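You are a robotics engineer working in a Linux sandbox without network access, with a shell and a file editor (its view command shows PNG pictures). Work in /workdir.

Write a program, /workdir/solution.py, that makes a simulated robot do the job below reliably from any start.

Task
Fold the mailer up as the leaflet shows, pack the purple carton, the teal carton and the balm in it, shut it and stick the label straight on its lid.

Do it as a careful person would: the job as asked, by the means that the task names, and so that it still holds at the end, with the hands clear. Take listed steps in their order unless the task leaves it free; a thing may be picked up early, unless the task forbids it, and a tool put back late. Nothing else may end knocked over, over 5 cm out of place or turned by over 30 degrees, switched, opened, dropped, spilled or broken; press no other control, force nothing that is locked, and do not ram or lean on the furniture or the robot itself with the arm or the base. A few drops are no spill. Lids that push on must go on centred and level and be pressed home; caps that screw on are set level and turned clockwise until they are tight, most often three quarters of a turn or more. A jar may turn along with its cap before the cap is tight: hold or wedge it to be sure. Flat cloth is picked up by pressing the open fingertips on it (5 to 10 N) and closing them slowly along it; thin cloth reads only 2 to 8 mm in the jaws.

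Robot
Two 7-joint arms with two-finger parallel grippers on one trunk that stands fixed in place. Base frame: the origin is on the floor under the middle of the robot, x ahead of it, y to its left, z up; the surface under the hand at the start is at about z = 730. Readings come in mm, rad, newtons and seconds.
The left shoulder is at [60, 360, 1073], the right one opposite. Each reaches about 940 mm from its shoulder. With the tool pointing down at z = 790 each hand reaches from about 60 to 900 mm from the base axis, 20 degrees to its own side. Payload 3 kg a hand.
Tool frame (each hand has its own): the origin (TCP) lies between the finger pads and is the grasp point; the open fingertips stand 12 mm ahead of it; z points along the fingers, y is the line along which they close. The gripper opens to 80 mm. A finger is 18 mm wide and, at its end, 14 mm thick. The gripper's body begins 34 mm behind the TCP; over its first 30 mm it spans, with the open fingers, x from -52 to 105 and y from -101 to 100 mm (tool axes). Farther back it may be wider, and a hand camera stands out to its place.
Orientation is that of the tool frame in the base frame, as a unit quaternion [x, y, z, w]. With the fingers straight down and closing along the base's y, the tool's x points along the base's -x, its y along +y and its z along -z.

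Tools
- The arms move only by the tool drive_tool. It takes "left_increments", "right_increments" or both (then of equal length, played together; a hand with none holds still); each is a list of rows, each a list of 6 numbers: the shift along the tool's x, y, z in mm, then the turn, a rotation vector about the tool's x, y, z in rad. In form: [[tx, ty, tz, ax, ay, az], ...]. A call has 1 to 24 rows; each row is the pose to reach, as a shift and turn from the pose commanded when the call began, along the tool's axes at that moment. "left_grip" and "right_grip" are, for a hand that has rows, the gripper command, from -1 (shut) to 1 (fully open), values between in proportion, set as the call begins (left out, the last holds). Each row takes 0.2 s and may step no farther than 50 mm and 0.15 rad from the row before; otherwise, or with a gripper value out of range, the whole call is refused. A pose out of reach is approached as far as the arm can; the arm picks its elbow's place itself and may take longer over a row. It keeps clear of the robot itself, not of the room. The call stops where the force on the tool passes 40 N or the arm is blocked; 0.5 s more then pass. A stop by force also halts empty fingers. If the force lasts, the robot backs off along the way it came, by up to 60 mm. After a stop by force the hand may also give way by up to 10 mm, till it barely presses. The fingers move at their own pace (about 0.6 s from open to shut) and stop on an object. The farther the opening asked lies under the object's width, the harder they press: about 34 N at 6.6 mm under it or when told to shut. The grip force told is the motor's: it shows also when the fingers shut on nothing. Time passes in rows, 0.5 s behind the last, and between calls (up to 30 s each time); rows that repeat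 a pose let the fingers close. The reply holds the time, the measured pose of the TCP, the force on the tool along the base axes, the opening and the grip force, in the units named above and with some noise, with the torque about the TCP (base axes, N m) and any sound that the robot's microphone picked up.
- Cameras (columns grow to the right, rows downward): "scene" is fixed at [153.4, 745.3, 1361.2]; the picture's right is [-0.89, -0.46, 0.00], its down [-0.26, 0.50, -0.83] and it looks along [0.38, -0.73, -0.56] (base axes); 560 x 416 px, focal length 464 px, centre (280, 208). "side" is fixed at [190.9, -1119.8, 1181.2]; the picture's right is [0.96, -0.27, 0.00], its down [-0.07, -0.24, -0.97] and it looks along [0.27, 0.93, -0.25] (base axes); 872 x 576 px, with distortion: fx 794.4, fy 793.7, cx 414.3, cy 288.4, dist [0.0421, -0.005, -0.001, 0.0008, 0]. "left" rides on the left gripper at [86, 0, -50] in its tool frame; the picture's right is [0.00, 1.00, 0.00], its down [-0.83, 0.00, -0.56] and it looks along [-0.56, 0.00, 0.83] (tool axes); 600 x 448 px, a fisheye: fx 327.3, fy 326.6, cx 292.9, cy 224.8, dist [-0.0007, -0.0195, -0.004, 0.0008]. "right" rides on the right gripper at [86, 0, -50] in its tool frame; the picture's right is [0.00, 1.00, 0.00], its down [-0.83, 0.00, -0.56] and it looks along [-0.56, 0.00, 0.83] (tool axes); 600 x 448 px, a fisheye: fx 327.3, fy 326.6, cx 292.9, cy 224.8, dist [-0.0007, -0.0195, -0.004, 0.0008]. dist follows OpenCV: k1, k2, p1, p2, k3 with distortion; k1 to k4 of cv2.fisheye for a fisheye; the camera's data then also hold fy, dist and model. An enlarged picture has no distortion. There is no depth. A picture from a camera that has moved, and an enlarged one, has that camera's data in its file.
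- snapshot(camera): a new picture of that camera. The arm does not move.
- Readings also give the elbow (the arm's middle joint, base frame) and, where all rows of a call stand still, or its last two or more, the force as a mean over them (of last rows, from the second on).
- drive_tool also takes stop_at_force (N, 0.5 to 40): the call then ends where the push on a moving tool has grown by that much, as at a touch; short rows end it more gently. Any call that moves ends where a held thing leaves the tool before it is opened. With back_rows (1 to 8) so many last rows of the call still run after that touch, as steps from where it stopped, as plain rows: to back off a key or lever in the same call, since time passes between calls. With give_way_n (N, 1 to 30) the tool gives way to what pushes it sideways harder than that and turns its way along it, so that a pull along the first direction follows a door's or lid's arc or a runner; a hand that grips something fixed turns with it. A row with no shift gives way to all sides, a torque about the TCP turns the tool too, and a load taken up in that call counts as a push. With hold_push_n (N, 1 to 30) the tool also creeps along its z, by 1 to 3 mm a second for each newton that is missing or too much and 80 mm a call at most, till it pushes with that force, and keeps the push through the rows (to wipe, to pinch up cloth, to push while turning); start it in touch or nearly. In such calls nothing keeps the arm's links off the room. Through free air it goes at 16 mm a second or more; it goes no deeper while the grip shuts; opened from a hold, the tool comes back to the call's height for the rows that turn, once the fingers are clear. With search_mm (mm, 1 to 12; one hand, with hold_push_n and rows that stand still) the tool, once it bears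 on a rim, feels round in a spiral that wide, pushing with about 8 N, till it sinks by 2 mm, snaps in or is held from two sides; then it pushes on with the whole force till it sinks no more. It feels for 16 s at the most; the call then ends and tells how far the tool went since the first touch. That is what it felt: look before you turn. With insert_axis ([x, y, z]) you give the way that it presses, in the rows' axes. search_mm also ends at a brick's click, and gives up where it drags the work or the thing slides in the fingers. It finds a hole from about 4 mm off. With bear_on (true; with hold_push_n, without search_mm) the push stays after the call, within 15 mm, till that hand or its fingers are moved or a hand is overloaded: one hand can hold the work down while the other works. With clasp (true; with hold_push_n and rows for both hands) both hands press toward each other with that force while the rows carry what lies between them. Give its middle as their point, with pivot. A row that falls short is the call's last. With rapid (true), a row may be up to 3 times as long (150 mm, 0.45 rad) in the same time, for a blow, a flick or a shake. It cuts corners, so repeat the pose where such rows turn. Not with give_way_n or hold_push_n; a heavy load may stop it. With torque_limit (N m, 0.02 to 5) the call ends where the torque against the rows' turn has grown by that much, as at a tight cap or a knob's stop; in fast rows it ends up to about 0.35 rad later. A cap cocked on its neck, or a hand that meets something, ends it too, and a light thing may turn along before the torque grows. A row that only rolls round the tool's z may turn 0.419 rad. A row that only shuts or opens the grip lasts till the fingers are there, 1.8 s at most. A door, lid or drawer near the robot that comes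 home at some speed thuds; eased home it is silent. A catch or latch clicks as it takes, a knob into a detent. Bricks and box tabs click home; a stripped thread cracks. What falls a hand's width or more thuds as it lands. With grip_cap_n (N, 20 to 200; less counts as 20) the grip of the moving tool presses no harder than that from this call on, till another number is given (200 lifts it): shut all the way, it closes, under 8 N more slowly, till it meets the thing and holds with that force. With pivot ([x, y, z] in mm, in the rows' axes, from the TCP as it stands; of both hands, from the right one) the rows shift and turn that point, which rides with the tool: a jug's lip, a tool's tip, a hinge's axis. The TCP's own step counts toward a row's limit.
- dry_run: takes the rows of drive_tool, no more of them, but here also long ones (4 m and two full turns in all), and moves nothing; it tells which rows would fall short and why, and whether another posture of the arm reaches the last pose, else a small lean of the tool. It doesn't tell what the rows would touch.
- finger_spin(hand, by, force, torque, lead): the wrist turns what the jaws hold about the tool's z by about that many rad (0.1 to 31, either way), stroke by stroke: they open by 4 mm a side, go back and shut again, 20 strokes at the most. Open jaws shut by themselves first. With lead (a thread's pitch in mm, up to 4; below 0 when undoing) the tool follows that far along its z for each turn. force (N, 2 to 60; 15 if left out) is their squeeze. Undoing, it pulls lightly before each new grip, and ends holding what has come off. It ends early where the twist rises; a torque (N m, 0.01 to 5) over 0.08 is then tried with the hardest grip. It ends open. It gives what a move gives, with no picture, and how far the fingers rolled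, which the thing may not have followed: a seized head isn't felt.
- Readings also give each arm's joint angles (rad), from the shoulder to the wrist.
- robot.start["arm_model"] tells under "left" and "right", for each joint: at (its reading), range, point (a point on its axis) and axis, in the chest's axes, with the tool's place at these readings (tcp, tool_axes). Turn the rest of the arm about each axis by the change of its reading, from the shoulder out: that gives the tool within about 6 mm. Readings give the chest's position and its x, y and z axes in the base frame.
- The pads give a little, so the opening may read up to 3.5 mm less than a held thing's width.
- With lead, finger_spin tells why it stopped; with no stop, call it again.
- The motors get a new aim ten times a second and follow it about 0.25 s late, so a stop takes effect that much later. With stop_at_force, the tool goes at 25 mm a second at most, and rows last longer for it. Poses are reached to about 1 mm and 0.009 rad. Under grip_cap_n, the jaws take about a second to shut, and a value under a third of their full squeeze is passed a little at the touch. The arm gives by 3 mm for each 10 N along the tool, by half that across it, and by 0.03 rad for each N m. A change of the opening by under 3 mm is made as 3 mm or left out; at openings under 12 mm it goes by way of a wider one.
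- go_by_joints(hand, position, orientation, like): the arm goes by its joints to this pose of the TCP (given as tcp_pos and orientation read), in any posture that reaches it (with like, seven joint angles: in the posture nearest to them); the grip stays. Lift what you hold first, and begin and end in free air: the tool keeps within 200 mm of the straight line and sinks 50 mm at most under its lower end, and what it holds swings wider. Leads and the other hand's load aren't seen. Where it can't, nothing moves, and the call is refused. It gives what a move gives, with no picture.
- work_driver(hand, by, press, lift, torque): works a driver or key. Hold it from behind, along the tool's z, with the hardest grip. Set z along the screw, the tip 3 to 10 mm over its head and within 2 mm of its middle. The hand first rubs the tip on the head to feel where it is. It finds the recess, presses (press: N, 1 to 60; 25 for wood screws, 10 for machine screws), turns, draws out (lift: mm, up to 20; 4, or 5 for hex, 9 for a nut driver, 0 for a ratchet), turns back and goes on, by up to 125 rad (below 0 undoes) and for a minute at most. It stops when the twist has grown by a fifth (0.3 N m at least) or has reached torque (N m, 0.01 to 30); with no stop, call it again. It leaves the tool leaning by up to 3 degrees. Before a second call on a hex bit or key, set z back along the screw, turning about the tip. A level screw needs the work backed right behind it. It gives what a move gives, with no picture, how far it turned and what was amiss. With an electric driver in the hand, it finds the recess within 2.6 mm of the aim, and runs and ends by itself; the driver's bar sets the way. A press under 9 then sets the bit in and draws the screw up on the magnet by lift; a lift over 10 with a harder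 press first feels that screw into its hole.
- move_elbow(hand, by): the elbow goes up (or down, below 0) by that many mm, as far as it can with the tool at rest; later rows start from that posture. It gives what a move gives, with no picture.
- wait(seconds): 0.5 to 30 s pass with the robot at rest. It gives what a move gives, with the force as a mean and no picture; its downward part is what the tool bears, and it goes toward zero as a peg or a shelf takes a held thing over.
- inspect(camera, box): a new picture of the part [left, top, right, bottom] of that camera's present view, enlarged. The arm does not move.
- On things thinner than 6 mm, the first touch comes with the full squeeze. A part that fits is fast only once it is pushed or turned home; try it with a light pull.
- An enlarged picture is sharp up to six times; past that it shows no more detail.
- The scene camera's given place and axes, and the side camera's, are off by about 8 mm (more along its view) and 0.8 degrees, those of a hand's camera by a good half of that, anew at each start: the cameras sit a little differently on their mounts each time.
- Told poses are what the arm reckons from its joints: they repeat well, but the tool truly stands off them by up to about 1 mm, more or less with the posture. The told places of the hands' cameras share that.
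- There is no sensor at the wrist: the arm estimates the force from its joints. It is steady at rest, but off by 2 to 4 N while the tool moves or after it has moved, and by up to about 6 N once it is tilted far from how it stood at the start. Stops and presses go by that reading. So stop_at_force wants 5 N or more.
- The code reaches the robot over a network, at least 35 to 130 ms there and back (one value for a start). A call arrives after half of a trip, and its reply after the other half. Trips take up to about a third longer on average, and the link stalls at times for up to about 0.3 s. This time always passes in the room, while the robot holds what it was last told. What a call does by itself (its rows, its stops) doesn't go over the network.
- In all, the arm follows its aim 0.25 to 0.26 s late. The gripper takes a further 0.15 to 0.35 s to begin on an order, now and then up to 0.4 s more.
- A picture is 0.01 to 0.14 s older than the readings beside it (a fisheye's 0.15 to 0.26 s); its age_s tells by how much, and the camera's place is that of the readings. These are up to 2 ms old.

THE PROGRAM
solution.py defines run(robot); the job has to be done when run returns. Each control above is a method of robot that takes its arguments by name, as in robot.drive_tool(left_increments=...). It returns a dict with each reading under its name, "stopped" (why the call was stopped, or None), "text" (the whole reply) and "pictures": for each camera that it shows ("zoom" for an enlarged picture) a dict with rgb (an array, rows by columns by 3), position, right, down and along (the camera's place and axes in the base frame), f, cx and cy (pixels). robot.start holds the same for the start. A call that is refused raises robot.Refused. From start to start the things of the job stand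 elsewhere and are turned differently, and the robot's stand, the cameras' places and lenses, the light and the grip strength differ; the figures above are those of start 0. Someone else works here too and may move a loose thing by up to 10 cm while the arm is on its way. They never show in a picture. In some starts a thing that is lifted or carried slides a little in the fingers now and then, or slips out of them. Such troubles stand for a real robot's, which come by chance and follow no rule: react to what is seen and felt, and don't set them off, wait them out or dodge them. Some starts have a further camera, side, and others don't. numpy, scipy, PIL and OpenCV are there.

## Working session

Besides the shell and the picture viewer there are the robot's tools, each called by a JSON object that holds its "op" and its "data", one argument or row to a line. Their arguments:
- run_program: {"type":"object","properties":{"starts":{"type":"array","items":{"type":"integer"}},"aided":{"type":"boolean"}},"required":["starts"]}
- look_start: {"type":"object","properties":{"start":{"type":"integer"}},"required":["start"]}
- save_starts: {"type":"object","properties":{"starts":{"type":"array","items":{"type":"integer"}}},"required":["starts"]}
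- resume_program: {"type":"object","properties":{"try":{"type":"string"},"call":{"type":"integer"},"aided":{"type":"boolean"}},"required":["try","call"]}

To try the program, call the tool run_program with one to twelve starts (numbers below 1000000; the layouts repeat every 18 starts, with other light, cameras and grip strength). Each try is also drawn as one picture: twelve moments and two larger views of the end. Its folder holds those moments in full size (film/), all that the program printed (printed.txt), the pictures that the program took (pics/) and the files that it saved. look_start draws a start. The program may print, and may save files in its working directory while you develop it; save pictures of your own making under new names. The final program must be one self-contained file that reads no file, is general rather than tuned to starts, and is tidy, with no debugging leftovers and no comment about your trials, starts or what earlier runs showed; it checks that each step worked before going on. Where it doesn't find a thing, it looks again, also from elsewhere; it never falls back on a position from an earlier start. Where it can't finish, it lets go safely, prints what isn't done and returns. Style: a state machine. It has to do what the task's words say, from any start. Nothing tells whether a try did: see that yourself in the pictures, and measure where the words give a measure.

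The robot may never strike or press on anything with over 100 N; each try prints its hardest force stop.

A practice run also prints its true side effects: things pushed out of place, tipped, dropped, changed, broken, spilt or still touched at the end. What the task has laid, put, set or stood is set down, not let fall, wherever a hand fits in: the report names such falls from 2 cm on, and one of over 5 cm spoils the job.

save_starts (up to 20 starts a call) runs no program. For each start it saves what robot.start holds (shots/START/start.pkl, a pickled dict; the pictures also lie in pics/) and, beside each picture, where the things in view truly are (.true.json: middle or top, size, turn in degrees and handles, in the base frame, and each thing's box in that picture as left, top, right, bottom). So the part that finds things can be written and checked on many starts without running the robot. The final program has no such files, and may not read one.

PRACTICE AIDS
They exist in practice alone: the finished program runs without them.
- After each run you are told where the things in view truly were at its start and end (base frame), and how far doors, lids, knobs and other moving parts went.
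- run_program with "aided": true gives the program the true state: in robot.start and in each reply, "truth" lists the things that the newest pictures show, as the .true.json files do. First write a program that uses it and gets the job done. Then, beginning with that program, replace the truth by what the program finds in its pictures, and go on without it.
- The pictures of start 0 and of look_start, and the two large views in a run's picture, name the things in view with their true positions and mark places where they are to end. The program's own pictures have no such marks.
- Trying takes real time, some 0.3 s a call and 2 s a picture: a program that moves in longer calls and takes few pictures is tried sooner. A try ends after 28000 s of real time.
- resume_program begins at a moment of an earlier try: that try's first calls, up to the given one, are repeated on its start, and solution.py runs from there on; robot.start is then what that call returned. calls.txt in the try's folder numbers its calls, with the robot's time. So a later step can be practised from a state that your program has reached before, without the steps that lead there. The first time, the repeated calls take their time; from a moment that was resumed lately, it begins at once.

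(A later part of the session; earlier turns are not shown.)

```bash
cd /workdir && cat src/c_vision.py
```

```text
# ------------------------------------------------------------------------------------- seeing

BOARD, MAT = 0.165, -0.135  # their chroma, (R - G) / (R + G), in white light
PINK, GREEN = 0.065, -0.05  # the limits that tell them from the rest
TRAY = 6.0  # thickness of the tray that the goods stand on
LABEL, LABEL_HEIGHT = (90.0, 60.0), 75.0
FEEDER = rectangle(-50, 100, -62, 62)  # in the label's frame, whose x runs from the free end inward


def hand_boxes(width):
    """Boxes (x0, x1, y0, y1, z0, z1) in the tool frame that make up a hand."""
    boxes = [(-21, 21, -98, 98, -46, -34), (-31, 31, -102, 102, -100, -46)]
    for s in (1, -1):
        for half, thick, z0, z1 in ((9, FINGER, -5.5, 12), (10.5, 18, -14, -5.5), (10.5, 25, -34, -14)):
            boxes.append((-half, half, *sorted((s * width / 2, s * (width / 2 + thick))), z0, z1))
    return boxes


def box_edges(box, n=6):
    corners = np.array([(x, y, z) for x in box[:2] for y in box[2:4] for z in box[4:]], float)
    return np.vstack([np.linspace(corners[i], corners[i | bit], n)
                      for i in range(8) for bit in (1, 2, 4) if not i & bit])


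def read(image, pixels, outside=0):
    """Bilinear samples of an image at an array of (column, row) pairs."""
    flat = pixels.reshape(-1, 2).astype(np.float32)
    rows = max(1, -(-len(flat) // 4096))
    grid = np.resize(flat, (rows, -(-len(flat) // rows) or 1, 2))
    values = cv2.remap(image, grid, None, cv2.INTER_LINEAR, borderValue=outside)
    return values.reshape(-1, *image.shape[2:])[:len(flat)].reshape(pixels.shape[:-1] + image.shape[2:])


def chroma_of(rgb):
    return (rgb[..., 0] - rgb[..., 1]) / (rgb[..., 0] + rgb[..., 1] + 20)


def red_gain(rgb):
    """The factor on red that takes the colour cast out of a picture of the blank on the mat."""
    chroma, casts = chroma_of(rgb[::3, ::3]), np.arange(-0.12, 0.12, 0.004)
    board, mat = (np.exp(-((chroma.reshape(-1, 1) - casts - usual) / 0.02) ** 2).sum(0) for usual in (BOARD, MAT))
    return math.exp(-2.2 * casts[(board * mat).argmax()])


class View:
    """One picture of a hand's fisheye camera.

    `mounts` holds each camera's offset on its hand and `gains` its white balance, which its first picture sets.
    """

    def __init__(self, picture, side, hands, mounts, gains):
        self.side, self.mounts = side, mounts
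        self.told = frame(picture["position"], np.column_stack([picture[k] for k in ("right", "down", "along")]))
        self.scale = np.array([picture["f"], picture.get("fy", picture["f"])])
        self.centre, self.lens = np.array([picture["cx"], picture["cy"]]), np.array(picture["dist"], float)
        self.rgb = cv2.GaussianBlur(np.asarray(picture["rgb"], np.float32), (0, 0), 0.6)
        if side not in gains:
            gains[side] = red_gain(self.rgb)
        self.rgb[..., 0] *= np.interp(self.rgb[..., 0], [240, 254], [gains[side], max(gains[side], 1.04)])
        self.redness, self.chroma = self.rgb[..., 0] - self.rgb[..., 1], chroma_of(self.rgb)
        self.clear = self.unhidden(hands)
        mat = self.rgb[(self.chroma < GREEN) & (self.clear > 0)]
        self.tone = np.log((self.rgb + 5) / (np.median(mat if len(mat) > 500 else self.rgb[self.clear > 0], 0) + 5))

    @property
    def camera(self):
        offset = self.mounts[self.side]
        return self.told @ frame(offset[:3], cv2.Rodrigues(np.radians(offset[3:]))[0])

    def project(self, points):
        local = moved(inv(self.camera), points)
        radius = np.hypot(local[..., 0], local[..., 1]) + 1e-9
        angle = np.minimum(np.arctan2(radius, local[..., 2]), 1.45)
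        bent = angle * np.polyval([*self.lens[::-1], 1], angle ** 2)
        return local[..., :2] * (bent / radius)[..., None] * self.scale + self.centre

    def unhidden(self, hands):
        """1 where the picture shows the room, 0 on the hands and outside the lens's circle."""
        rows, columns = np.indices(self.chroma.shape)
        clear = (np.hypot(columns - self.centre[0], rows - self.centre[1]) < self.scale[0] * 0.98).astype(np.uint8)
        for side, (pose, width) in hands.items():
            boxes = hand_boxes(width) + [(-52, 105, -22, 22, -85, -42), (-50, 50, -50, 50, -290, -100)] * (side != self.side)
            for box in boxes:
                points = moved(pose, box_edges(box))
                points = points[moved(inv(self.camera), points)[:, 2] > 15]
                if len(points) > 2:
                    cv2.fillConvexPoly(clear, cv2.convexHull(self.project(points).astype(np.int32)), 0)
        return cv2.erode(clear, np.ones((13, 13), np.uint8), borderValue=0).astype(np.float32)

    def sees(self, pixels):
        return read(self.clear, pixels) > 0.99

    def silhouette(self, mailer):
        mask = np.zeros(self.chroma.shape, np.uint8)
        for name, pose in mailer.frames().items():
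            corners = np.array(PANELS[name].outline, float)
            ring = np.linspace(corners, np.roll(corners, -1, 0), 8, endpoint=False, axis=1).reshape(-1, 2)
            for z in (0, CARD):
                cv2.fillPoly(mask, [np.round(self.project(moved(pose, at_height(ring, z))) * 8).astype(np.int32)], 1, shift=3)
        return mask.astype(np.float32)

    def gradient(self, points, normals):
        """How many pixels each point's image moves along its normal for a mm along x, y and z."""
        here = self.project(points)
        return np.stack([((self.project(points + 0.1 * axis) - here) * normals).sum(1) / 0.1 for axis in np.eye(3)], 1)

    def image_normals(self, points, outward, tangents):
        pixels = self.project(points)
        along = self.project(points + tangents) - pixels
        normals = along[:, ::-1] * (1, -1) / (np.linalg.norm(along, axis=1, keepdims=True) + 1e-9)
        return pixels, normals * np.sign(((self.project(points + outward) - pixels) * normals).sum(1))[:, None]


def steepest_fall(image, pixels, normals, reach, allowed=None):
    """Offset along each normal at which an image falls most steeply, and that fall per pixel."""
    steps = np.arange(-reach - 1, reach + 1.25, 0.5)
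    profile = read(image, pixels[:, None] + steps[:, None] * normals[:, None])
    fall = profile[:, :-2] - profile[:, 2:]
    inner = fall[:, 1:-1]
    peaks = (inner >= fall[:, :-2]) & (inner >= fall[:, 2:])
    steps = steps[2:-2]
    if allowed:
        peaks &= allowed(pixels[:, None] + steps[:, None] * normals[:, None], normals[:, None])
    best = (inner * peaks * (1 - 0.3 * np.abs(steps) / reach)).argmax(1)
    rows = np.arange(len(best))
    a, b, c = (fall[rows, best + k] for k in range(3))
    return steps[best] + np.clip(0.25 * (a - c) / np.minimum(a - 2 * b + c, -1e-6), -0.25, 0.25), b * peaks[rows, best]


def open_rim(view, mailer):
    """The points of the mailer's rim that stand against the room: panels, places, image normals."""
    eye, frames = view.camera[:3, 3], mailer.frames()
    names, points, outward, tangents = [], [], [], []
    for name, panel in PANELS.items():
        pose = frames[name]
        near_face = CARD if (eye - pose[:3, 3]) @ pose[:3, 2] > CARD / 2 else 0.0
        names += [name] * len(panel.rim)
        points.append(moved(pose, at_height(panel.rim, near_face)))
        outward.append(panel.outward @ pose[:3, :2].T)
        tangents.append(np.cross(outward[-1], pose[:3, 2]))
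    points = np.vstack(points)
    pixels, normals = view.image_normals(points, np.vstack(outward), np.vstack(tangents))
    mask = view.silhouette(mailer)
    outside = np.maximum(read(mask, pixels + 4 * normals), read(mask, pixels + 7 * normals))
    index = np.flatnonzero(view.sees(pixels) & (read(mask, pixels - 3 * normals) > 0.9) & (outside < 0.1))
    return [names[i] for i in index], points[index], normals[index]


def rim_matches(view, mailer, reach):
    """The open rim, how far from each point the picture has the board's edge, and whether it has one."""
    names, points, normals = open_rim(view, mailer)

    def board_against_room(at, normal):
        inner, outer = read(view.chroma, at - 3 * normal), read(view.chroma, at + 4 * normal)
        return (inner > PINK) & (outer < np.minimum(PINK, inner - 0.08)) & view.sees(at)

    offset, fall = steepest_fall(view.redness, view.project(points), normals, reach, board_against_room)
    return names, points, normals, offset, fall > 2


class Fit:
    """The mailer fitted to the outlines in some views.

    `slack` gives, for each crease that is fitted too, how far off its guess may be. With
    `calibrate` the cameras' places on their hands are fitted along with it.
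    """

    def __init__(self, views, guess, slack=None, calibrate=False, reaches=(14, 10, 7, 5, 3, 3, 2)):
        self.mailer, self.views, slack = guess.copy(), views, slack or {}
        creases, sides = list(slack), [LEFT, RIGHT] * calibrate
        spread = np.array([15, 15, 6, *slack.values()] + [4, 4, 4, 0.5, 0.5, 0.5] * len(sides), float)
        drift = np.concatenate([np.zeros(3 + len(creases)), *(views[0].mounts[s] for s in sides)])
        for reach in reaches:
            rows, offsets = self.linearise(reach, creases, sides)
            change = np.zeros(len(spread))
            for scale in (reach, reach / 2, reach / 3, reach / 4):
                weights = 0.3 / (1 + ((offsets - rows @ change) / max(scale, 0.7)) ** 2) ** 2 / max(1, reach / 3) ** 2
                normal = rows.T @ (rows * weights[:, None]) + np.diag(spread ** -2)
                change = np.linalg.solve(normal, rows.T @ (weights * offsets) - drift / spread ** 2)
            drift += change
            self.mailer.place += change[:3]
            for name, delta in zip(creases, change[3:]):
                self.mailer.angles[name] += delta
            for s, delta in zip(sides, change[3 + len(creases):].reshape(-1, 6)):
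                views[0].mounts[s] += delta
        deviation = np.sqrt(np.diag(inv(normal)))
        self.doubt = max(deviation[0], deviation[1], 2 * deviation[2])
        self.crease_doubt = dict(zip(creases, deviation[3:]))
        self.count()

    def linearise(self, reach, creases, sides):
        frames, rows, offsets = self.mailer.frames(), [], []
        for view in self.views:
            names, points, normals, offset, found = rim_matches(view, self.mailer, reach)
            pull = view.gradient(points, normals)

            def turning(axis, centre):
                return np.radians((np.cross(axis, points - centre) * pull).sum(1))

            columns = [pull[:, 0], pull[:, 1], turning((0, 0, 1), frames["base"][:3, 3])]
            for crease in creases:
                carried = {name for name in PANELS if crease in lineage(name)}
                pose, panel = frames[crease], PANELS[crease]
                columns.append(turning(pose[:3, :3] @ panel.axis, moved(pose, panel.hinge)) * [n in carried for n in names])
            camera = view.camera
            for s in sides:
                own = float(s == view.side)
                columns += [-own * pull @ axis for axis in camera[:3, :3].T]
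                columns += [-own * turning(axis, camera[:3, 3]) for axis in camera[:3, :3].T]
            rows.append(np.column_stack(columns)[found])
            offsets.append(offset[found])
        return np.vstack(rows), np.concatenate(offsets)

    def count(self):
        """For each panel, how many rim points should show and how many do."""
        self.expected, self.matched = dict.fromkeys(PANELS, 0), dict.fromkeys(PANELS, 0)
        for view in self.views:
            names, _, _, _, found = rim_matches(view, self.mailer, 2)
            for name, hit in zip(names, found):
                self.expected[name] += 1
                self.matched[name] += int(hit)
        self.share = sum(self.matched.values()) / max(1, sum(self.expected.values()))


def best_folds(views, mailer, choices):
    """Takes from each list of possible crease angles the one whose shape covers the pink best."""
    pinks = [np.where(view.chroma > PINK, 1, -1) * view.clear for view in views]

    def cover(angles):
        surprise = sum(abs(angle - mailer.angles[name]) for name, angle in angles.items())
        shape = mailer.copy(angles=angles)
        return sum((view.silhouette(shape) * pink).sum() for view, pink in zip(views, pinks)) - 2 * surprise

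    for choice in choices:
        mailer = mailer.copy(angles=max(choice, key=cover))
    return mailer


def search_mailer(views, mailer, span=132, turn=40):
    """A rough new place for a mailer that has been moved."""
    shifts = np.array([(x, y, 0) for x in range(-span, span + 1, 11) for y in range(-span, span + 1, 11)])
    best = (-np.inf,)
    for yaw in range(-turn, turn + 1, 5):
        turned, scores = mailer.copy(mailer.place + (0, 0, yaw)), 0
        for view in views:
            _, points, normals = open_rim(view, turned)
            pull = view.gradient(points, normals)[::2]
            outward = 9 * pull / np.linalg.norm(pull, axis=1, keepdims=True)
            pink = np.where(view.chroma > PINK, 1, -1).astype(np.float32) * view.clear
            inner, outer = (read(pink, view.project(points[::2] + k * outward + shifts[:, None])) for k in (-1, 1))
            scores = scores + (inner - outer).sum(1) / max(1, len(pull))
        best = max(best, (scores.max(), *(turned.place + shifts[scores.argmax()])))
    return mailer.copy(best[1:])


class Plan:
    """A grid over the table; rows run along x and columns along y."""

    def __init__(self, x0, x1, y0, y1, cell):
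        self.origin, self.cell = np.array([x0, y0], float), cell
        self.points = np.stack(np.meshgrid(np.arange(x0, x1, cell), np.arange(y0, y1, cell), indexing="ij"), -1)
        self.shape = self.points.shape[:2]

    def index(self, points):
        return (np.asarray(points)[..., :2] - self.origin) / self.cell

    def level(self, z):
        return np.dstack([self.points, np.full(self.shape, z)])

    def paint(self, polygons):
        mask = np.zeros(self.shape, np.uint8)
        for polygon in polygons:
            cv2.fillPoly(mask, [np.round(self.index(polygon)[:, ::-1] * 8).astype(np.int32)], 1, shift=3)
        return mask

    def tally(self, views, z, feature):
        """The sum of a feature over the views that see each cell at height z, and their number."""
        total, seen = np.zeros(self.shape, np.float32), np.zeros(self.shape, np.float32)
        for view in views:
            pixels = view.project(self.level(z))
            visible = view.sees(pixels)
            total += read(feature(view).astype(np.float32), pixels) * visible
            seen += visible
        return total, seen

    def from_above(self, views, z, feature):
        total, seen = self.tally(views, z, feature)
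        return total / np.maximum(seen, 1)

    def stamp(self, polygons, yaw):
        """Polygons turned by yaw, as a kernel with their origin in its middle."""
        reach = self.cell * (max(np.linalg.norm(p, axis=1).max() for p in polygons) // self.cell + 2)
        around = Plan(-reach, reach + 1, -reach, reach + 1, self.cell)
        return around.paint([np.array(p) @ spin((0, 0, 1), yaw)[:2, :2].T for p in polygons]).astype(np.float32)

    def sweep(self, image, kernel, outside=0):
        """The sum of an image under a kernel, for the kernel's middle on each cell."""
        return cv2.filter2D(image - outside, -1, kernel, borderType=cv2.BORDER_CONSTANT) + outside * kernel.sum()

    def best_place(self, image, parts, score, yaws):
        """Score and (x, y, yaw) of the best place for a pattern; `score` gets each part's mean."""
        best = (-np.inf,)
        for yaw in yaws:
            kernels = [self.stamp(part, yaw) for part in parts]
            scores = score(*(self.sweep(image, k / k.sum()) for k in kernels))
            cell = np.unravel_index(scores.argmax(), self.shape)
            best = max(best, (scores[cell], *self.points[cell], yaw))
        return best[0], np.array(best[1:], float)


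def find_blank(views):
    """A rough place of the flat blank, by sliding its shape over the pink seen from above."""
    plan = Plan(100, 1000, -400, 750, 5)
    pink = plan.from_above(views, TABLE + CARD, lambda view: np.where(view.chroma > PINK, 1, -1))
    shape = [panel.outline for panel in PANELS.values()]
    wider = [np.array(p) + 20 * heading(a) for p in shape for a in range(0, 360, 45)]
    _, place = plan.best_place(pink, [shape, wider], lambda card, both: card - 0.66 * both, range(-180, 180, 4))
    return Mailer(*place)


def fit_rectangle(views, guess, size, z, reach=6, turns=np.arange(-6, 6.5, 1.0)):
    """Fits a level rectangle to colour edges. Gives (x, y, yaw) and the mean step at its sides."""
    place, cell = np.array(guess, float), 0.5
    shifts = np.arange(-reach, reach + cell, cell)
    best = (-1.0, place)
    for yaw in place[2] + turns:
        pose, total, shift = on_table(*place[:2], yaw, z), 0.0, np.zeros(3)
        for axis in (0, 1):
            run = np.linspace(-0.4, 0.4, 25) * size[1 - axis]
            steps, seen = np.zeros(len(shifts)), 0
            for sign in (1, -1):
                points = np.zeros((2, len(shifts), len(run), 3))
                points[..., axis] = (sign * size[axis] / 2 + shifts + [[-1.2], [1.2]])[..., None]
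                points[..., 1 - axis] = run
                for view in views:
                    pixels = view.project(moved(pose, points))
                    if view.sees(pixels).mean() > 0.9:
                        before, after = read(view.tone, pixels).mean(2)
                        steps += np.sqrt(np.linalg.norm(before - after, axis=1))
                        seen += 1
            shift[axis] = shifts[steps.argmax()]
            total += steps.max() / max(seen, 1) * size[1 - axis] / sum(size)
        if total > best[0]:
            best = (total, np.array([*moved(pose, shift)[:2], yaw]))
    return best[1], best[0] ** 2


class Good:
    """One of the things to pack: its size, its place across the box and its colour's likeness."""

    def __init__(self, name, size, berth, likeness):
        self.name, self.size, self.berth, self.likeness = name, size, berth, likeness
        self.place, self.lifted = None, False

    def hue(self, view):
        red, green, blue = np.moveaxis(view.tone, 2, 0)
        return np.clip(self.likeness(red - green, blue - green), 0, 1)

    def colour(self, view):
        return self.hue(view) * np.clip((view.tone.max(2) + 0.1) / 0.5, 0, 1)

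    def outlines(self):
        half = np.array(self.size[:2]) / 2
        return [[rectangle(-u, u, -v, v)] for u, v in (half, half + 12)]

    def find(self, views, plan, mailer):
        """Looks for its top within a plan, beside the mailer; tells whether it is there."""
        top = TABLE + TRAY + self.size[2]
        colour = plan.from_above(views, top, self.colour)
        colour *= 1 - plan.paint([moved(mailer.pose, at_height(rectangle(-70, 70, -100, 100), 0))])
        self.score, place = plan.best_place(colour, self.outlines(), np.subtract, range(-90, 90, 6))
        if self.score < 0.17:
            return False
        around = place[:2] + along_outline(self.outlines()[1][0], 5)[0] @ spin((0, 0, 1), place[2])[:2, :2].T
        if np.mean(read(views[-1].chroma, views[-1].project(at_height(around, TABLE))) < GREEN) > 0.6:
            top -= TRAY
        for reach in (7, 3):
            place, _ = fit_rectangle(views, place, self.size[:2], top, reach)
        self.place, self.top = place, top
        return True

    def lies_in(self, views, mailer):
        """Whether its colour shows within the box."""
        spots = inside_outline(rectangle(-55, 55, -85, 85), 2)
        spots = moved(mailer.pose, at_height(spots, CARD + self.size[2]))
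        self.score = max(read(self.hue(view), view.project(spots)).sum() * 4 for view in views) / np.prod(self.size[:2])
        return self.score > 0.35


def make_goods():
    """The goods in packing order. Colours are logs of red / green and blue / green, against the mat's."""
    return [
        Good("purple carton", (74, 27, 27), -43, lambda r, b: np.minimum(r - 0.15, 1.5 * b - 0.5 * r - 0.05) / 0.25),
        Good("teal carton", (74, 27, 27), 0, lambda r, b: np.minimum.reduce(
            [(0.2 - r) / 0.12, (b - 0.02) / 0.04, (0.3 - b) / 0.1])),
        Good("balm", (70, 26, 22), 43, lambda r, b: np.minimum((r - 0.1) / 0.15, (-b - 0.5 * r - 0.02) / 0.35)),
    ]


def find_label(views, plan):
    """(x, y, yaw) of the white label on its dark feeder, or None."""
    z = TABLE + LABEL_HEIGHT
    light = plan.from_above(views, z, lambda view: np.clip(view.tone[..., 1] - 0.1, -0.6, 0.7))
    parts = [[rectangle(-42, 42, -27, 27)], [rectangle(-5, 45, 34, 54)], [rectangle(-5, 45, -54, -34)],
             [rectangle(49, 90, -50, 50)]]
    for _ in range(4):
        _, rough = plan.best_place(light, parts, lambda paper, *dark: paper - np.maximum.reduce(dark),
                                   range(-180, 180, 6))
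        place, contrast = fit_rectangle(views, rough, LABEL, z, 9, np.arange(-10, 10.5))
        if contrast > 0.35:
            return fit_rectangle(views, place, LABEL, z, 3, np.arange(-2, 2.1, 0.25))[0]
        light[np.linalg.norm(plan.points - rough[:2], axis=2) < 50] = 0
    return None


def find_table_edge(views):
    """x of the table's front edge: the fall from light to dark just before the mat begins."""
    plan = Plan(160, 700, -100, 450, 2)
    green, _ = plan.tally(views, TABLE, lambda view: (view.chroma < GREEN) & (view.tone.mean(2) > -0.7))
    solid = cv2.erode((green > 1.5).astype(np.uint8), np.ones((9, 9), np.uint8), borderValue=0)
    columns = np.flatnonzero(solid.any(0))
    if len(columns) < 30:
        return None
    mat = np.percentile(plan.points[solid.argmax(0)[columns], 0, 0], 20) - 8
    points = np.array([(mat - 16, y, TABLE) for y in range(-100, 450, 10)])
    edges = []
    for view in views:
        if view.camera[0, 3] > mat:
            pixels, normals = view.image_normals(points, np.array([-1, 0, 0]), np.array([0, 1, 0]))
            offset, fall = steepest_fall(view.rgb.mean(2), pixels, normals, 10)
            found = (fall > 8) & view.sees(pixels) & (np.abs(read(view.chroma, pixels)) < 0.12)
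            edges += list((points[:, 0] + offset / view.gradient(points, normals)[:, 0])[found])
    return float(np.median(edges)) if len(edges) > 8 else None
```

```bash
cd /workdir && cat src/d_room.py src/e_arms.py
```

```text
# ---------------------------------------------------------------------------- finding work space

SHELF = 185.0  # what overhangs the table must end before the robot's own shelf
BLANK = [panel.outline for panel in PANELS.values()]

# For each part of the job: the table that it needs, what the hands sweep at a low height, and
# where the arms reach it best.
SPACE = {
    "front": (BLANK, [rectangle(-130, 190, -170, 190)], (470, 135)),
    "lid": (BLANK, [rectangle(95, 300, -190, 190), rectangle(180, 220, -268, 268)], (470, 125)),
    "sides": ([rectangle(-63, 63, -232, 232), rectangle(-63, 252, -92, 92)],
              [rectangle(-105, 105, -248, 248), rectangle(100, 190, -180, 180)], (478, 125)),
    "shutting": ([rectangle(-65, 240, -100, 100), rectangle(240, 290, 0, 80)],
                 [rectangle(-195, 240, -130, 100), rectangle(60, 235, -230, -100)], (460, 115)),
}


def grown(mask, cells):
    change = cv2.dilate if cells > 0 else cv2.erode
    return change(mask.astype(np.uint8), np.ones((2 * abs(cells) + 1,) * 2, np.uint8))


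def opened(mask, cells):
    return cv2.morphologyEx(mask.astype(np.uint8), cv2.MORPH_OPEN, np.ones((cells, cells), np.uint8))


class Room:
    """A map of what stands around the mailer."""

    def __init__(self, edge, label):
        self.edge, self.label = edge, label
        self.plan = Plan(60, 1100, -450, 750, 5)
        self.mat, self.lain, self.pink = np.zeros((3, *self.plan.shape), bool)
        self.cloth = self.things = self.tall_things = None

    def under(self, mailer):
        frames = mailer.frames()
        return self.plan.paint([moved(frames[name], at_height(panel.outline, 0)) for name, panel in PANELS.items()])

    def update(self, views, mailer):
        """Free is where the mat has been seen, where the mailer has lain, and before the table's edge."""
        plan, x = self.plan, self.plan.points[..., 0]
        green, seen = plan.tally(views, TABLE, lambda view: view.chroma < GREEN)
        pink, _ = plan.tally(views, TABLE, lambda view: view.chroma > 2 * PINK)
        self.mat |= green >= np.clip(seen - 1, 1, 2)
        covered = grown(self.under(mailer), 1) > 0
        self.lain |= covered
        self.pink = np.where(seen > 0, (pink > 0.6 * seen) & ~covered, self.pink)
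        taken = opened(~self.mat & ~self.lain & (x > self.edge + 25), 4)
        self.cloth = np.zeros(plan.shape, np.uint8)
        for contour in cv2.findContours(opened(taken * self.pink, 5), cv2.RETR_EXTERNAL, cv2.CHAIN_APPROX_SIMPLE)[0]:
            if cv2.contourArea(contour) * plan.cell ** 2 > 100 ** 2:
                cv2.fillConvexPoly(self.cloth, cv2.convexHull(contour), 1)
        feeder = plan.paint([moved(on_table(*self.label), at_height(FEEDER, 0))])
        self.things = self.nearness(taken | self.cloth | feeder | (x < SHELF))
        self.tall_things = self.nearness(feeder | grown(self.cloth, -4))

    def gap(self, mask):
        return cv2.distanceTransform(1 - mask, cv2.DIST_L2, 5) * self.plan.cell

    def distance(self, point):
        return np.linalg.norm(self.plan.points - point[:2], axis=2)

    def nearness(self, taken):
        return np.exp(-self.gap(taken) / 8) + np.minimum(self.gap(1 - taken), 50) / 5

    def crowding(self, shape, yaw):
        """For each place of a shape, how much it comes near or into other things."""
        return self.plan.sweep(self.things, self.plan.stamp(shape, yaw), outside=10)

    def cheapest(self, cost, yaw):
        return np.array([*self.plan.points[np.unravel_index(cost.argmin(), cost.shape)], yaw])

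    def best_place(self, part, x_range=(0, np.inf)):
        """A place, square to the robot, with room for a part of the job and near to where the arms work best."""
        table, hands, wish = SPACE[part]
        x, y = np.moveaxis(self.plan.points, 2, 0)
        cost = self.crowding(table, 0) + self.plan.sweep(self.tall_things, self.plan.stamp(hands, 0))
        cost += ((x - wish[0]) / 8) ** 2 + ((y - wish[1]) / 22) ** 2
        cost[(x < x_range[0]) | (x > x_range[1])] = np.inf
        return self.cheapest(cost, 0.0)

    def snag(self, blank):
        """The cells in which a cloth touches the blank."""
        return (self.cloth > 0) & (self.gap(self.under(blank)) < 14)

    def way_out(self, blank):
        """A place for the blank that is clear of the cloth."""
        yaw = blank.place[2]
        covered = self.plan.sweep(self.nearness(grown(self.snag(blank), 14)), self.plan.stamp(BLANK, yaw))
        cost = self.crowding(BLANK, yaw) + 0.3 * covered + 0.3 * self.distance(blank.place)
        cost[self.plan.points[..., 0] < self.edge + 100] = np.inf
        return self.cheapest(cost, yaw)

    def route(self, start, goal):
        """Places that take the flat blank to a goal: first into the clear, then turning bit by bit."""
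        turn = wrap(goal[2] - start[2])
        steps = math.ceil(abs(turn) / 9)
        places = [np.array([*start[:2], goal[2] - turn])]
        for k in range(steps if steps > 1 else 0):
            yaw = goal[2] - turn * (1 - k / steps)
            here = places[-1]
            swung = here[:2] + 50 * (heading(here[2]) - heading(yaw))
            cost = self.crowding(BLANK, yaw) + 0.5 * self.distance(swung) + 0.3 * self.distance(goal)
            places.append(self.cheapest(cost, yaw))
        return places + [goal]


# ------------------------------------------------------------------------------------- moving

STIFFNESS = 2.2  # N for each mm that an arm gives
SHOULDER = {s: np.array([60.0, 360.0 * s]) for s in HAND}
ROLLS = (0.25, 0.6, -0.3)  # rolls of the upper arm (rad), the best for keeping the wrists apart first


class Trouble(Exception):
    """A step did not go as planned."""


class Arms:
    """Drives the hands through poses given in the base frame."""

    def __init__(self, robot):
        self.robot, self.last = robot, robot.start
        self.aim = {s: self.pose(s) for s in HAND}
        self.aimed_width = dict.fromkeys(HAND, 80)
        self.carrying, self.usual_roll = set(), ROLLS[0]

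    def pose(self, s):
        turn = Rotation.from_quat(self.last[HAND[s] + "_orientation"]).as_matrix()
        return frame(self.last[HAND[s] + "_tcp_pos"], turn)

    def width(self, s):
        return self.last[HAND[s] + "_gripper_width"]

    def force(self, s):
        return np.array(self.last[HAND[s] + "_ft_force"])

    def call(self, tool, **arguments):
        try:
            self.last = getattr(self.robot, tool)(**arguments)
        except self.robot.Refused as refusal:
            raise Trouble(f"{tool} was refused: {refusal}") from None

    def wait(self, seconds):
        self.call("wait", seconds=seconds)

    def rest(self):
        """Lets the hands come to rest in free air, and takes up any offset from their aims."""
        self.wait(0.5)
        for s in HAND:
            distance, angle = apart(self.aim[s], self.pose(s))
            if distance > 1.8 or angle > 0.015:
                self.aim[s] = self.pose(s)

    def rows(self, paths, step, turn):
        """Cuts the hands' paths into equally many short steps."""
        paths = {s: [path] if isinstance(path, np.ndarray) else list(path) for s, path in paths.items()}
        rows, previous = [], {s: self.aim[s] for s in paths}
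        for k in range(max(map(len, paths.values()))):
            goal = {s: path[min(k, len(path) - 1)] for s, path in paths.items()}
            gaps = [apart(previous[s], goal[s]) for s in paths]
            n = max(1, *(math.ceil(max(distance / step, angle / turn)) for distance, angle in gaps))
            rows += [{s: between(previous[s], goal[s], i / n) for s in paths} for i in range(1, n + 1)]
            previous = goal
        return rows

    def drive(self, rows, widths, options):
        arguments = dict(options)
        for s in rows[0]:
            changes = [inv(self.aim[s]) @ row[s] for row in rows]
            arguments[HAND[s] + "_increments"] = [[*map(float, c[:3, 3]), *map(float, rotvec(c[:3, :3]))] for c in changes]
            if widths.get(s) is not None and s not in self.carrying:
                self.aimed_width[s] = widths[s]
                arguments[HAND[s] + "_grip"] = float(np.clip(widths[s] / 40 - 1, -1, 1))
        self.call("drive_tool", **arguments)
        self.aim.update(rows[-1])

    def move(self, paths, width=None, step=40, turn=0.14, retries=2, **options):
        """Runs one pose or a list of poses for each hand named. An overload is tried again slowly."""
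        widths = width if isinstance(width, dict) else dict.fromkeys(paths, width)
        rows = self.rows(paths, step, turn)
        while rows:
            before, batch = dict(self.aim), rows[:24]
            self.drive(batch, widths, options)
            text = self.last["text"]
            if "out of reach" in text:
                self.aim.update({s: self.pose(s) for s in paths if apart(self.aim[s], self.pose(s))[0] > 12})
                raise Trouble("a pose is out of reach")
            if not self.last["stopped"]:
                rows = rows[24:]
                continue
            overload = "force on the tool passed" in text
            if "left the tool" in text:
                self.carrying.clear()
            self.aim.update({s: self.pose(s) for s in (HAND if overload else paths)})
            if "hold_push_n" in options or "stop_at_force" in options:
                return
            row = re.search(r"row (\d+)", text)
            if not overload or not retries or not row:
                raise Trouble(f"the arm was stopped: {self.last['stopped']}")
            retries -= 1
            for s in HAND:
                if s not in paths and apart(before[s], self.aim[s])[0] > 2:
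                    self.move({s: before[s]}, step=4, retries=0)
            done = int(row.group(1))
            self.move(batch[done - 1], widths, step=3, turn=0.05, retries=0, **options)
            rows = rows[done:]

    def go(self, s, path, width=None, **options):
        self.move({s: path}, width, **options)

    def both(self, path_of, width=None, **options):
        self.move({s: path_of(s) for s in HAND}, width, **options)

    def grip(self, s, width, **options):
        self.go(s, self.aim[s], width, **options)

    def press(self, s, touch, depth):
        """Presses the fingertips down, from the pose at which they just touch."""
        inward = SHOULDER[s] - touch[:2, 3]
        self.go(s, up(touch, 6))
        self.go(s, [touch, frame([*(0.3 * depth * inward / np.linalg.norm(inward)), -depth]) @ touch], step=3)

    def let_go(self, s, width=30, rise=45):
        self.grip(s, width)
        clear = drawn_back(self.aim[s], 35)
        self.go(s, [clear, up(clear, rise)])

    def over(self, s, pose, height=TABLE + 200):
        """A path to a pose that keeps above the work on its way."""
        start, end = (up(p, max(0, height - p[2, 3])) for p in (self.aim[s], pose))
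        middle = between(start, end, 0.5)
        if abs(twist(start) - twist(end)) > 140:
            middle[:3, :3] = downward((twist(start) + twist(end)) / 2)
        return [start, middle, end, pose]

    def swing(self, s, pose, roll=None):
        """Goes to a pose by the joints, with the elbow up and the upper arm at a roll (rad)."""
        roll = self.usual_roll if roll is None else roll
        bearing = -s * math.atan2(*(pose[:2, 3] - SHOULDER[s])[::-1])
        goal = {"hand": HAND[s], "position": [*map(float, pose[:3, 3])],
                "orientation": [*map(float, Rotation.from_matrix(pose[:3, :3]).as_quat())],
                "like": [bearing - roll, 0, roll, 2.3, 0, 0.9, bearing + s * math.radians(twist(pose))]}
        try:
            self.call("go_by_joints", **goal)
        except Trouble:
            self.go(s, self.over(s, pose))
            self.call("go_by_joints", **goal)
        self.aim[s] = pose if apart(pose, self.pose(s))[0] < 5 else self.pose(s)

    def roll(self, s):
        return self.last[HAND[s] + "_joint angles"][2]

    def twisted(self, s, limit):
        """Whether the upper arm has crept away from its usual roll."""
        return abs(self.roll(s) - self.usual_roll) > limit
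```

```bash
cd /workdir && cat src/f_poses.py && sed -n 1,380p src/g_job.py
```

```text
# ---------------------------------------------------------------- poses in the mailer's frame

LID_AXIS = np.array([63.0, 64.0])  # (u, z) of the lid's crease once the box stands
LID_TOP = 64.0
GRASP_DEPTH = 11.0  # how far the fingertips reach down the sides of the goods
LABEL_BERTH = (0.0, -19.0)


def wall_frame(end, angle):
    """Carries what is planned on an upright front or back wall to that wall at an angle."""
    return about((0, end, 0), (end * HALF_DEPTH, 0, CARD / 2), 90 - angle)


def front_pinch(s, v, angle, lean=0.0, z=36.0):
    return wall_frame(FRONT, angle) @ put(downward(-90 * s, 0, s * lean), TIP, [-HALF_DEPTH, v, z])


def lid_frame(back, slope):
    """Carries the flat lid to where it is with the back wall at an angle and itself at a slope."""
    return about((0, -1, 0), (HALF_DEPTH, 0, CARD / 2), back) @ about((0, -1, 0), (LID_HINGE, 0, CARD / 2), slope - back)


def side_point(outer, fold, distance):
    """(|v|, z) on the outside of the inner side wall, with the double crease folded by `fold`."""
    return ((HALF_WIDTH, CARD / 2) + 62.6 * heading(outer) + 7 * heading(outer + fold / 2)
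            + distance * heading(outer + fold) + CARD / 2 * heading(outer + fold - 90))


def lid_way(opening):
    """(u, z) direction of the lid, opened by this angle."""
    return np.array([-cos(opening), sin(opening)])


def on_lid(opening, back_from_tuck):
    """(u, z) on the outside of the lid."""
    return LID_AXIS + (120 - back_from_tuck) * lid_way(opening) + CARD / 2 * lid_way(opening + 90)


def on_tuck(opening, fold, distance, outside=CARD / 2):
    """(u, z) on the tuck flap."""
    return LID_AXIS + 120 * lid_way(opening) + distance * lid_way(opening - fold) + outside * lid_way(opening - fold + 90)


def lid_finger(point, v, offset, lean=0.0):
    """The left hand, closing along u, with the tip of a finger `offset` from its middle at (u, z)."""
    return put(downward(-90, lean), [0, offset, 12], [point[0], v, point[1]])


def lowest_corner(turn):
    """The point of the shut fingertips that touches a level surface first."""
    corners = np.array([(x, y, 12) for x in (-9, 9) for y in (-FINGER, FINGER)])
    heights = corners @ turn[2]
    return corners[heights < heights.min() + 0.1].mean(0)


def sweep_of(crease, low, high, step=10):
    return [{crease: float(angle)} for angle in np.arange(low, high + 1, step)]


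def back_shapes():
    """What the back wall and the lid may look like: the lid is level or droops."""
    return [{"back": a, "lid": -droop - a} for a in range(0, 91, 9) for droop in (0, 10, 18) if 4 * droop <= a]


def side_shapes(s):
    """What a side wall may look like: flat, leaning, half rolled or locked."""
    shapes = [(outer, 0, 0) for outer in range(0, 81, 10)]
    shapes += [(outer, fold / 2, fold / 2) for outer in (50, 65, 80) for fold in (30, 60, 90, 120)] + [(90, 85, 95)]
    return [dict(zip((("outer", s), ("top", s), ("inner", s)), shape)) for shape in shapes]


# ------------------------------------------------------------------------------------ the job

TRIES = 6


class Job:
    """The state machine. Each state does one step, checks it and names the state that follows."""

    def __init__(self, robot):
        self.robot, self.arms = robot, Arms(robot)
        self.mounts, self.gains = {s: np.zeros(6) for s in HAND}, {}
        self.mailer = self.room = None
        self.goods, self.in_hand = make_goods(), None
        self.unsure = []  # lists of angles that creases may have had since they were last seen
        self.views = []

    def run(self, state=("survey",)):
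        visits, troubled = Counter(), False
        while state:
            visits[state] += 1
            if visits[state] > TRIES:
                self.give_up(state)
                return
            try:
                if troubled:
                    self.recover(visits[state])
                state, troubled = self.step(state), False
            except Trouble as trouble:
                troubled = True
                print(f"{state[0]}: {trouble}")

    def step(self, state):
        return getattr(self, state[0])(*state[1:])

    def release(self):
        """Opens the fingers, unless they carry something, and takes the hands up from the work."""
        arms = self.arms
        for s in sorted(HAND, key=lambda s: -arms.pose(s)[2, 3]):
            if arms.pose(s)[2, 3] < TABLE + 195:
                arms.grip(s, max(30, arms.width(s) + 8))
                clear = drawn_back(arms.aim[s], 50)
                path = [clear, up(clear, max(0, TABLE + 200 - clear[2, 3]))]
                try:
                    arms.go(s, path, step=25)
                except Trouble:
                    arms.call("move_elbow", hand=HAND[s], by=300)
                    arms.swing(s, self.aside(s))

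    def recover(self, attempt):
        """Lets go and looks at the mailer anew; each attempt begins in another posture."""
        self.release()
        self.arms.usual_roll = ROLLS[(attempt - 1) // 2 % len(ROLLS)]
        if self.room:
            self.observe()
        self.arms.usual_roll = ROLLS[0]

    def give_up(self, state):
        try:
            if RIGHT in self.arms.carrying:
                self.put_back()
            self.release()
        except Trouble as trouble:
            print(f"The hands could not be drawn back: {trouble}")
        print(f"Not done: {state[0].replace('_', ' ')}, and the steps after it.")

    @staticmethod
    def require(condition, trouble):
        if not condition:
            raise Trouble(trouble)

    # ------------------------------------------------------------------------------ looking

    def pictures(self, sides=(LEFT, RIGHT)):
        self.arms.rest()
        hands = {s: (self.arms.pose(s), self.arms.width(s)) for s in HAND}
        pictures = {s: self.robot.snapshot(camera=HAND[s])["pictures"][HAND[s]] for s in sides}
        return [View(picture, s, hands, self.mounts, self.gains) for s, picture in pictures.items()]

    def lookout(self, s, yaw=80, side=200, height=260):
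        x, y = moved(self.mailer.pose, [40, 0, 0])[:2]
        return put(downward(-yaw * s), TIP, [np.clip(x, 450, 600), y + s * side, TABLE + height])

    @staticmethod
    def aside(s):
        return frame([480, 560 * s, TABLE + 320], downward(-50 * s))

    def withdraw(self, **where):
        """Takes both hands up and apart, to where they look at the mailer from its sides."""
        arms, paths = self.arms, {}
        for s in sorted(HAND, key=lambda s: -arms.aim[s][2, 3]):
            goal = self.lookout(s, **where)
            if arms.twisted(s, 1.2):
                arms.go(s, arms.over(s, goal)[0])
                arms.swing(s, goal)
            path = arms.over(s, goal)[:-1]
            paths[s] = path[1:] if arms.aim[s][2, 3] > TABLE + 190 else path
        arms.move(paths, 80)
        for s in HAND:
            if arms.twisted(s, 0.22):
                arms.swing(s, arms.aim[s])

    def stand_by(self, s):
        """Takes a hand out of the other's way."""
        if apart(self.arms.aim[s], self.aside(s))[0] > 20:
            self.arms.go(s, self.arms.over(s, self.aside(s)))

    def slack(self, mailer):
        """How far each crease may be from its last known angle."""
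        def lifted(name):
            return any(abs(mailer.angles[crease]) > 4 for crease in lineage(name))

        slack = {name: 6.0 if lifted(name) else 0.7 for name in mailer.angles}
        slack.update({name: 10.0 for choice in self.unsure for name in choice[0]})
        return slack

    def locate(self, views):
        """The best fit of the mailer to some views; where it is not as expected, it is searched for."""
        def refined(guess):
            guess = best_folds(views, guess, self.unsure)
            return Fit(views, guess, self.slack(guess))

        fit = refined(self.mailer)
        if fit.share < 0.8:
            fit = max(fit, refined(search_mailer(views, self.mailer)), key=lambda f: f.share)
        return fit

    def observe(self):
        """Finds the mailer and its folds anew, from further viewpoints if need be."""
        self.views = []
        for where in ({}, {"yaw": 40, "side": 170, "height": 330}, {"yaw": 110, "side": 240, "height": 240}):
            self.withdraw(**where)
            self.views = self.views[-2:] + self.pictures()
            fit = self.locate(self.views)
            if fit.share > 0.65 and fit.doubt < 1.5:
                self.mailer, self.unsure = fit.mailer, []
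                return
        raise Trouble("the mailer is not found")

    def confirm(self):
        """A last look before the hands touch the mailer: it must still lie where it was seen."""
        arms, known = self.arms, self.mailer.place

        def unmoved(mailer):
            return np.hypot(*(mailer.place - known)[:2]) < 4 and abs(mailer.place[2] - known[2]) < 2.5

        fit = Fit(self.pictures(), self.mailer, self.slack(self.mailer), reaches=(8, 5, 3, 2))
        if sum(fit.expected.values()) < 25 or fit.share > 0.45 and unmoved(fit.mailer):
            return
        poses, widths = dict(arms.aim), dict(arms.aimed_width)
        self.observe()
        self.require(unmoved(self.mailer), "the mailer has been moved")
        arms.both(lambda s: arms.over(s, poses[s]), widths)

    def hover(self, poses, width=None, **options):
        """Brings hands from above to poses near the mailer, and makes sure that it is still there."""
        self.arms.move({s: self.arms.over(s, pose) for s, pose in poses.items()}, width, **options)
        self.confirm()

    def pinch(self, s):
        self.arms.grip(s, 0)
        self.require(self.arms.width(s) < 14, "the fingers do not close on the board")

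    def angle(self, *crease):
        return self.mailer.angles[crease if len(crease) > 1 else crease[0]]

    def expect(self, angles, *choices):
        self.mailer = self.mailer.copy(angles=angles)
        self.unsure += choices

    # ------------------------------------------------------------------------------- states

    def survey(self):
        """Finds the blank, the table's edge and the label, and calibrates the hand cameras."""
        arms, views = self.arms, []
        for x, y, yaw, lean, z in ((400, 185, 0, 14, 360), (520, 200, 80, 0, 290)):
            arms.both(lambda s: frame([x, 90 + s * y, TABLE + z], downward(-yaw * s, lean)), 80)
            views += self.pictures()
        for s in HAND:
            self.mounts[s][:] = 0
        self.mailer = Fit(views, find_blank(views), calibrate=True).mailer
        x, y = moved(self.mailer.pose, [40, 0, 0])[:2]
        for dx, dy, yaw, z in ((-50, 150, 50, 180), (70, 210, 0, 290)):
            arms.both(lambda s: frame([max(440, x + dx), min(y, 220) + s * dy, TABLE + z], downward(-yaw * s)))
            views += self.pictures()
        fit = Fit(views, self.mailer, calibrate=True, reaches=(10, 7, 5, 3, 3, 2, 2))
        self.require(fit.share > 0.6, "the blank is not found")
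        edge = find_table_edge(views)
        self.require(edge, "the table's edge is not found")
        label = find_label(views, Plan(edge, 900, -500, 700, 4))
        self.require(label is not None, "the label is not found")
        self.mailer, self.room = fit.mailer, Room(edge, label)
        self.room.update(views, self.mailer)
        return ("free_blank",)

    def free_blank(self):
        """Slides the blank away from a cloth that touches it."""
        if self.room.snag(self.mailer).any():
            self.drag([self.room.way_out(self.mailer)])
            self.look_for_cloth()
        return ("pull_off_cloth",) if self.room.snag(self.mailer).any() else ("slide_to_edge",)

    def look_for_cloth(self):
        self.observe()
        self.room.lain[:] = False
        self.room.update(self.views, self.mailer)

    def pull_off_cloth(self):
        """The cloth has come along: one hand holds the blank while the other draws the cloth back to its heap."""
        arms, points, snag = self.arms, self.room.plan.points, self.room.snag(self.mailer)
        if snag.any():
            contact = points[snag].mean(0)
            bearing = math.degrees(math.atan2(*(points[self.room.cloth > 0].mean(0) - contact)[::-1]))
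            yaw = np.clip(bearing - 90, -40, 40)

            def hand(s, outward, z):
                return put(downward(yaw - 90 * s), TIP, [*contact + outward * heading(bearing), TABLE + z])

            hold = hand(RIGHT, -210, CARD)
            self.hover({LEFT: hand(LEFT, 12, 90), RIGHT: up(hold, 90)}, 80)
            arms.go(LEFT, hand(LEFT, 12, 4), step=8)
            arms.grip(LEFT, 0)
            arms.go(LEFT, hand(LEFT, 12, 12))
            arms.press(RIGHT, hold, 13)
            arms.go(LEFT, hand(LEFT, 125, 12), step=1.5, retries=4)
            arms.grip(LEFT, 80)
            arms.both(lambda s: up(arms.aim[s], 90), step=15)
            self.look_for_cloth()
        return ("free_blank",)

    def slide_to_edge(self):
        """Slides the blank square to the robot, with its front wall over the table's edge."""
        edge = self.room.edge
        for _ in range(10):
            goal = self.room.best_place("front", x_range=(edge + 80, edge + 110))
            x, y, yaw = self.mailer.place
            overhang = edge - moved(self.mailer.pose, [-LID_HINGE, -42, 0])[0]
            if abs(wrap(yaw)) < 4 and 9 < overhang < 50 and abs(x - goal[0]) < 25 and abs(y - goal[1]) < 20:
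                return ("fold_front",)
            self.drag(self.room.route(self.mailer.place, goal)[1:6])
            self.observe()
            self.room.update(self.views, self.mailer)
        raise Trouble("the blank does not follow the fingers")

    def drag(self, places):
        arms, start = self.arms, self.mailer.place
        across = spin((0, 0, 1), -start[2] - wrap(places[-1][2] - start[2]) / 2)

        def hand(s, place, z):
            return on_table(*place) @ frame([30, 0, 0], across) @ put(downward(-90 * s), TIP, [0, s * 130, z])

        self.hover({s: hand(s, start, 90) for s in HAND}, 40)
        arms.both(lambda s: hand(s, start, 10))
        arms.both(lambda s: hand(s, start, -1), step=3)
        arms.both(lambda s: [hand(s, place, -1) for place in places], step=8, turn=0.03)
        self.mailer = self.mailer.copy(places[-1])
        arms.both(lambda s: hand(s, places[-1], 60))

    def fold_front(self):
        """One hand holds the blank down; a finger of the other lifts the front wall and overbends it."""
        if self.angle("front") > 76:
            return ("make_room", "lid", "fold_wings")
        if self.angle("front") < 12 and moved(self.mailer.pose, [-LID_HINGE, -42, 0])[0] > self.room.edge - 6:
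            return ("slide_to_edge",)
        arms, box, gap, start = self.arms, self.mailer.pose, 56, max(0, self.angle("front") - 5)
        hold = box @ put(downward(-90, -2, 22), [9, 0, 12], [92, 55, 4])

        def lift(a, bite=0.0):
            depth, radius = (7, 62.5 - bite) if a <= 78 else (0, np.interp(a, [78, 110], [55.5, 46]))
            place = [-HALF_DEPTH - radius * cos(a) - 1.5 * sin(a), -42, 1.5 + radius * sin(a) - 1.5 * cos(a)]
            return box @ put(downward(90, -12, -15), [0, gap / 2, 12 - depth], place)

        self.hover({LEFT: up(hold, 80), RIGHT: up(lift(start, -8), 80)}, {LEFT: 80, RIGHT: gap})
        arms.move({LEFT: up(hold, 8), RIGHT: up(lift(start, -8), 20)})
        arms.press(LEFT, hold, 8)
        self.expect({"front": 85}, sweep_of("front", 0, 100))
        arms.go(RIGHT, [lift(start, bite) for bite in (-8, 0, 3)], step=8)
        angles = [a for a in (5, 10, 15, 20, 30, 40, 50, 60, 70, 78, 90, 100, 110, 120, 130, 152) if a > start]
        arms.go(RIGHT, [lift(a, np.interp(a, [15, 45], [3, 0])) for a in angles], step=8)
        arms.wait(6)
        arms.go(RIGHT, [lift(a) for a in (137, 122, 107, 92)] + [lift(70, -6)], step=14)
        arms.both(lambda s: up(arms.aim[s], 90))
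        self.observe()
        self.require(self.angle("front") > 76, "the front wall does not stand")
        return ("make_room", "lid", "fold_wings")

    def make_room(self, part, *then):
        """Slides the mailer by its front wall to where the next part of the job has room."""
        arms = self.arms
        for _ in range(3):
            start, goal = self.mailer.place, self.room.best_place(part)
            if np.abs(start[:2] - goal[:2]).max() < 9 and abs(wrap(start[2] - goal[2])) < 3:
                break
            pinch = front_pinch(RIGHT, -32, self.angle("front"), z=40)
            watch = self.lookout(LEFT, side=220 + max(0, goal[1] - start[1]))
            self.hover({LEFT: watch, RIGHT: up(self.mailer.pose @ pinch, 70)}, {RIGHT: 44}, grip_cap_n=200)
            arms.go(RIGHT, self.mailer.pose @ pinch, step=15)
            self.pinch(RIGHT)
            arms.go(RIGHT, on_table(*goal) @ pinch, step=10, turn=0.04)
            self.mailer = self.mailer.copy(goal)
            arms.let_go(RIGHT)
            self.observe()
            self.room.update(self.views, self.mailer)
        return then

    def fold_wings(self):
        """Both hands squeeze the lid's wings up by their edges, then push them over."""
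        arms, box, u, length, gap = self.arms, self.mailer.pose, 198, 54, 60

        def least():
            return min(self.angle("wing", s) for s in HAND)

        def edge(s, a, bite):
            place = [u, s * (WING_HINGE + (length - bite) * cos(a) + 1.5 * sin(a)), (length - bite) * sin(a) + 0.5]
            return box @ put(downward(0, 0, s * 4), [0, s * gap / 2, 12], place)

        def push(s, a, radius, lower=12.0):
            place = [u, s * (WING_HINGE + radius * cos(a) + 1.5 * sin(a)), max(1, 1.5 + radius * sin(a) - 1.5 * cos(a) - lower)]
            return box @ put(downward(-90 * s, 0, s * max(0, a - 90) * 0.2), [-9, 0, 12], place)

        if least() > 80:
            return ("fold_back",)
        if least() < 6:
            self.hover({s: up(edge(s, 0, -6), 60) for s in HAND}, gap)
            arms.both(lambda s: up(edge(s, 0, -6), 6))
            self.expect({("wing", s): 10 for s in HAND}, *(sweep_of(("wing", s), 0, 30) for s in HAND))
            arms.both(lambda s: [edge(s, 0, -6), edge(s, 0, 6.5)], step=4)
            arms.both(lambda s: [edge(s, a, 6.5) for a in (8, 16, 24, 31)], step=5)
            arms.both(lambda s: [edge(s, 20, 1), edge(s, 12, -8), up(edge(s, 12, -8), 35)], step=12)
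            self.observe()
            self.require(least() >= 6, "a wing does not rise")
            box = self.mailer.pose
        self.hover({s: up(push(s, 0, length + 6), 60) for s in HAND}, 0)
        arms.both(lambda s: up(push(s, 0, length + 6), 8))
        arms.both(lambda s: push(s, 0, length + 6), step=4)
        self.expect({("wing", s): 96 for s in HAND}, *(sweep_of(("wing", s), 0, 120, 12) for s in HAND))
        arms.both(lambda s: [push(s, a, length - bite) for a, bite in ((5, 1), (15, 2), (30, 2), (45, 1), (60, 0), (75, 0))]
                  + [push(s, a, 42, 0) for a in (90, 100, 110, 120, 130, 140, 150, 158, 162, 165, 167, 169)], step=8)
        arms.wait(2)
        arms.both(lambda s: [push(s, a, 42, 0) for a in (160, 140, 120, 100, 80)] + [up(push(s, 80, 42, 0), 40)], step=16)
        self.observe()
        self.require(least() > 80, "a wing does not stand")
        return ("fold_back",)

    def fold_back(self):
        """Breaks the creases of the back wall first, takes a new grip and then overbends them."""
        if self.angle("back") < 6:
            self.carry_lid(25, (8, 16, 24, 32, 40, 50, 60, 70), 2, (45, 20))
        if self.angle("back") < 58:
            self.carry_lid(-27, (16, 24, 32, 40, 50, 65, 80, 100, 115, 128, 140, 150), 7, (130, 110, 90))
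        self.require(self.angle("back") >= 58, "the back wall does not stand")
        return ("make_room", "sides", "fold_ears", RIGHT)

    def carry_lid(self, hold_at, forth, seconds, back):
        """One hand holds the base down; the other carries the level lid over it by a wing, and back."""
        arms, box = self.arms, self.mailer.pose
        start, slope = self.angle("back"), self.angle("back") + self.angle("lid")
        hold = box @ put(downward(0, -6), [9, 0, 12], [hold_at, -42, CARD])

        def wing(wall, lid_slope=0.0):
            return box @ lid_frame(wall, lid_slope) @ put(downward(0, 24), TIP, [LID_HINGE + 52, WING_HINGE, 19])

        self.hover({LEFT: up(wing(start, slope), 80), RIGHT: up(hold, 100)}, {LEFT: 40, RIGHT: 80})
        arms.move({LEFT: wing(start, slope), RIGHT: up(hold, 10)}, step=15)
        self.pinch(LEFT)
        arms.press(RIGHT, hold, 9)
        self.expect({"back": 0.8 * back[-1], "lid": -back[-1], ("wing", LEFT): 90}, back_shapes())
        arms.go(LEFT, [wing(a) for a in forth if a > start], step=5)
        arms.wait(seconds)
        arms.go(LEFT, [wing(a) for a in back], step=10)
        arms.let_go(LEFT)
        arms.go(RIGHT, up(hold, 110))
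        self.observe()

    def fold_ears(self, s):
        """One hand holds the far side flap down while the other twists both ears of a side in."""
        def standing_out():
            return [end for end in (FRONT, BACK) if self.angle("ear", s, end) < 72]

        if standing_out():
```

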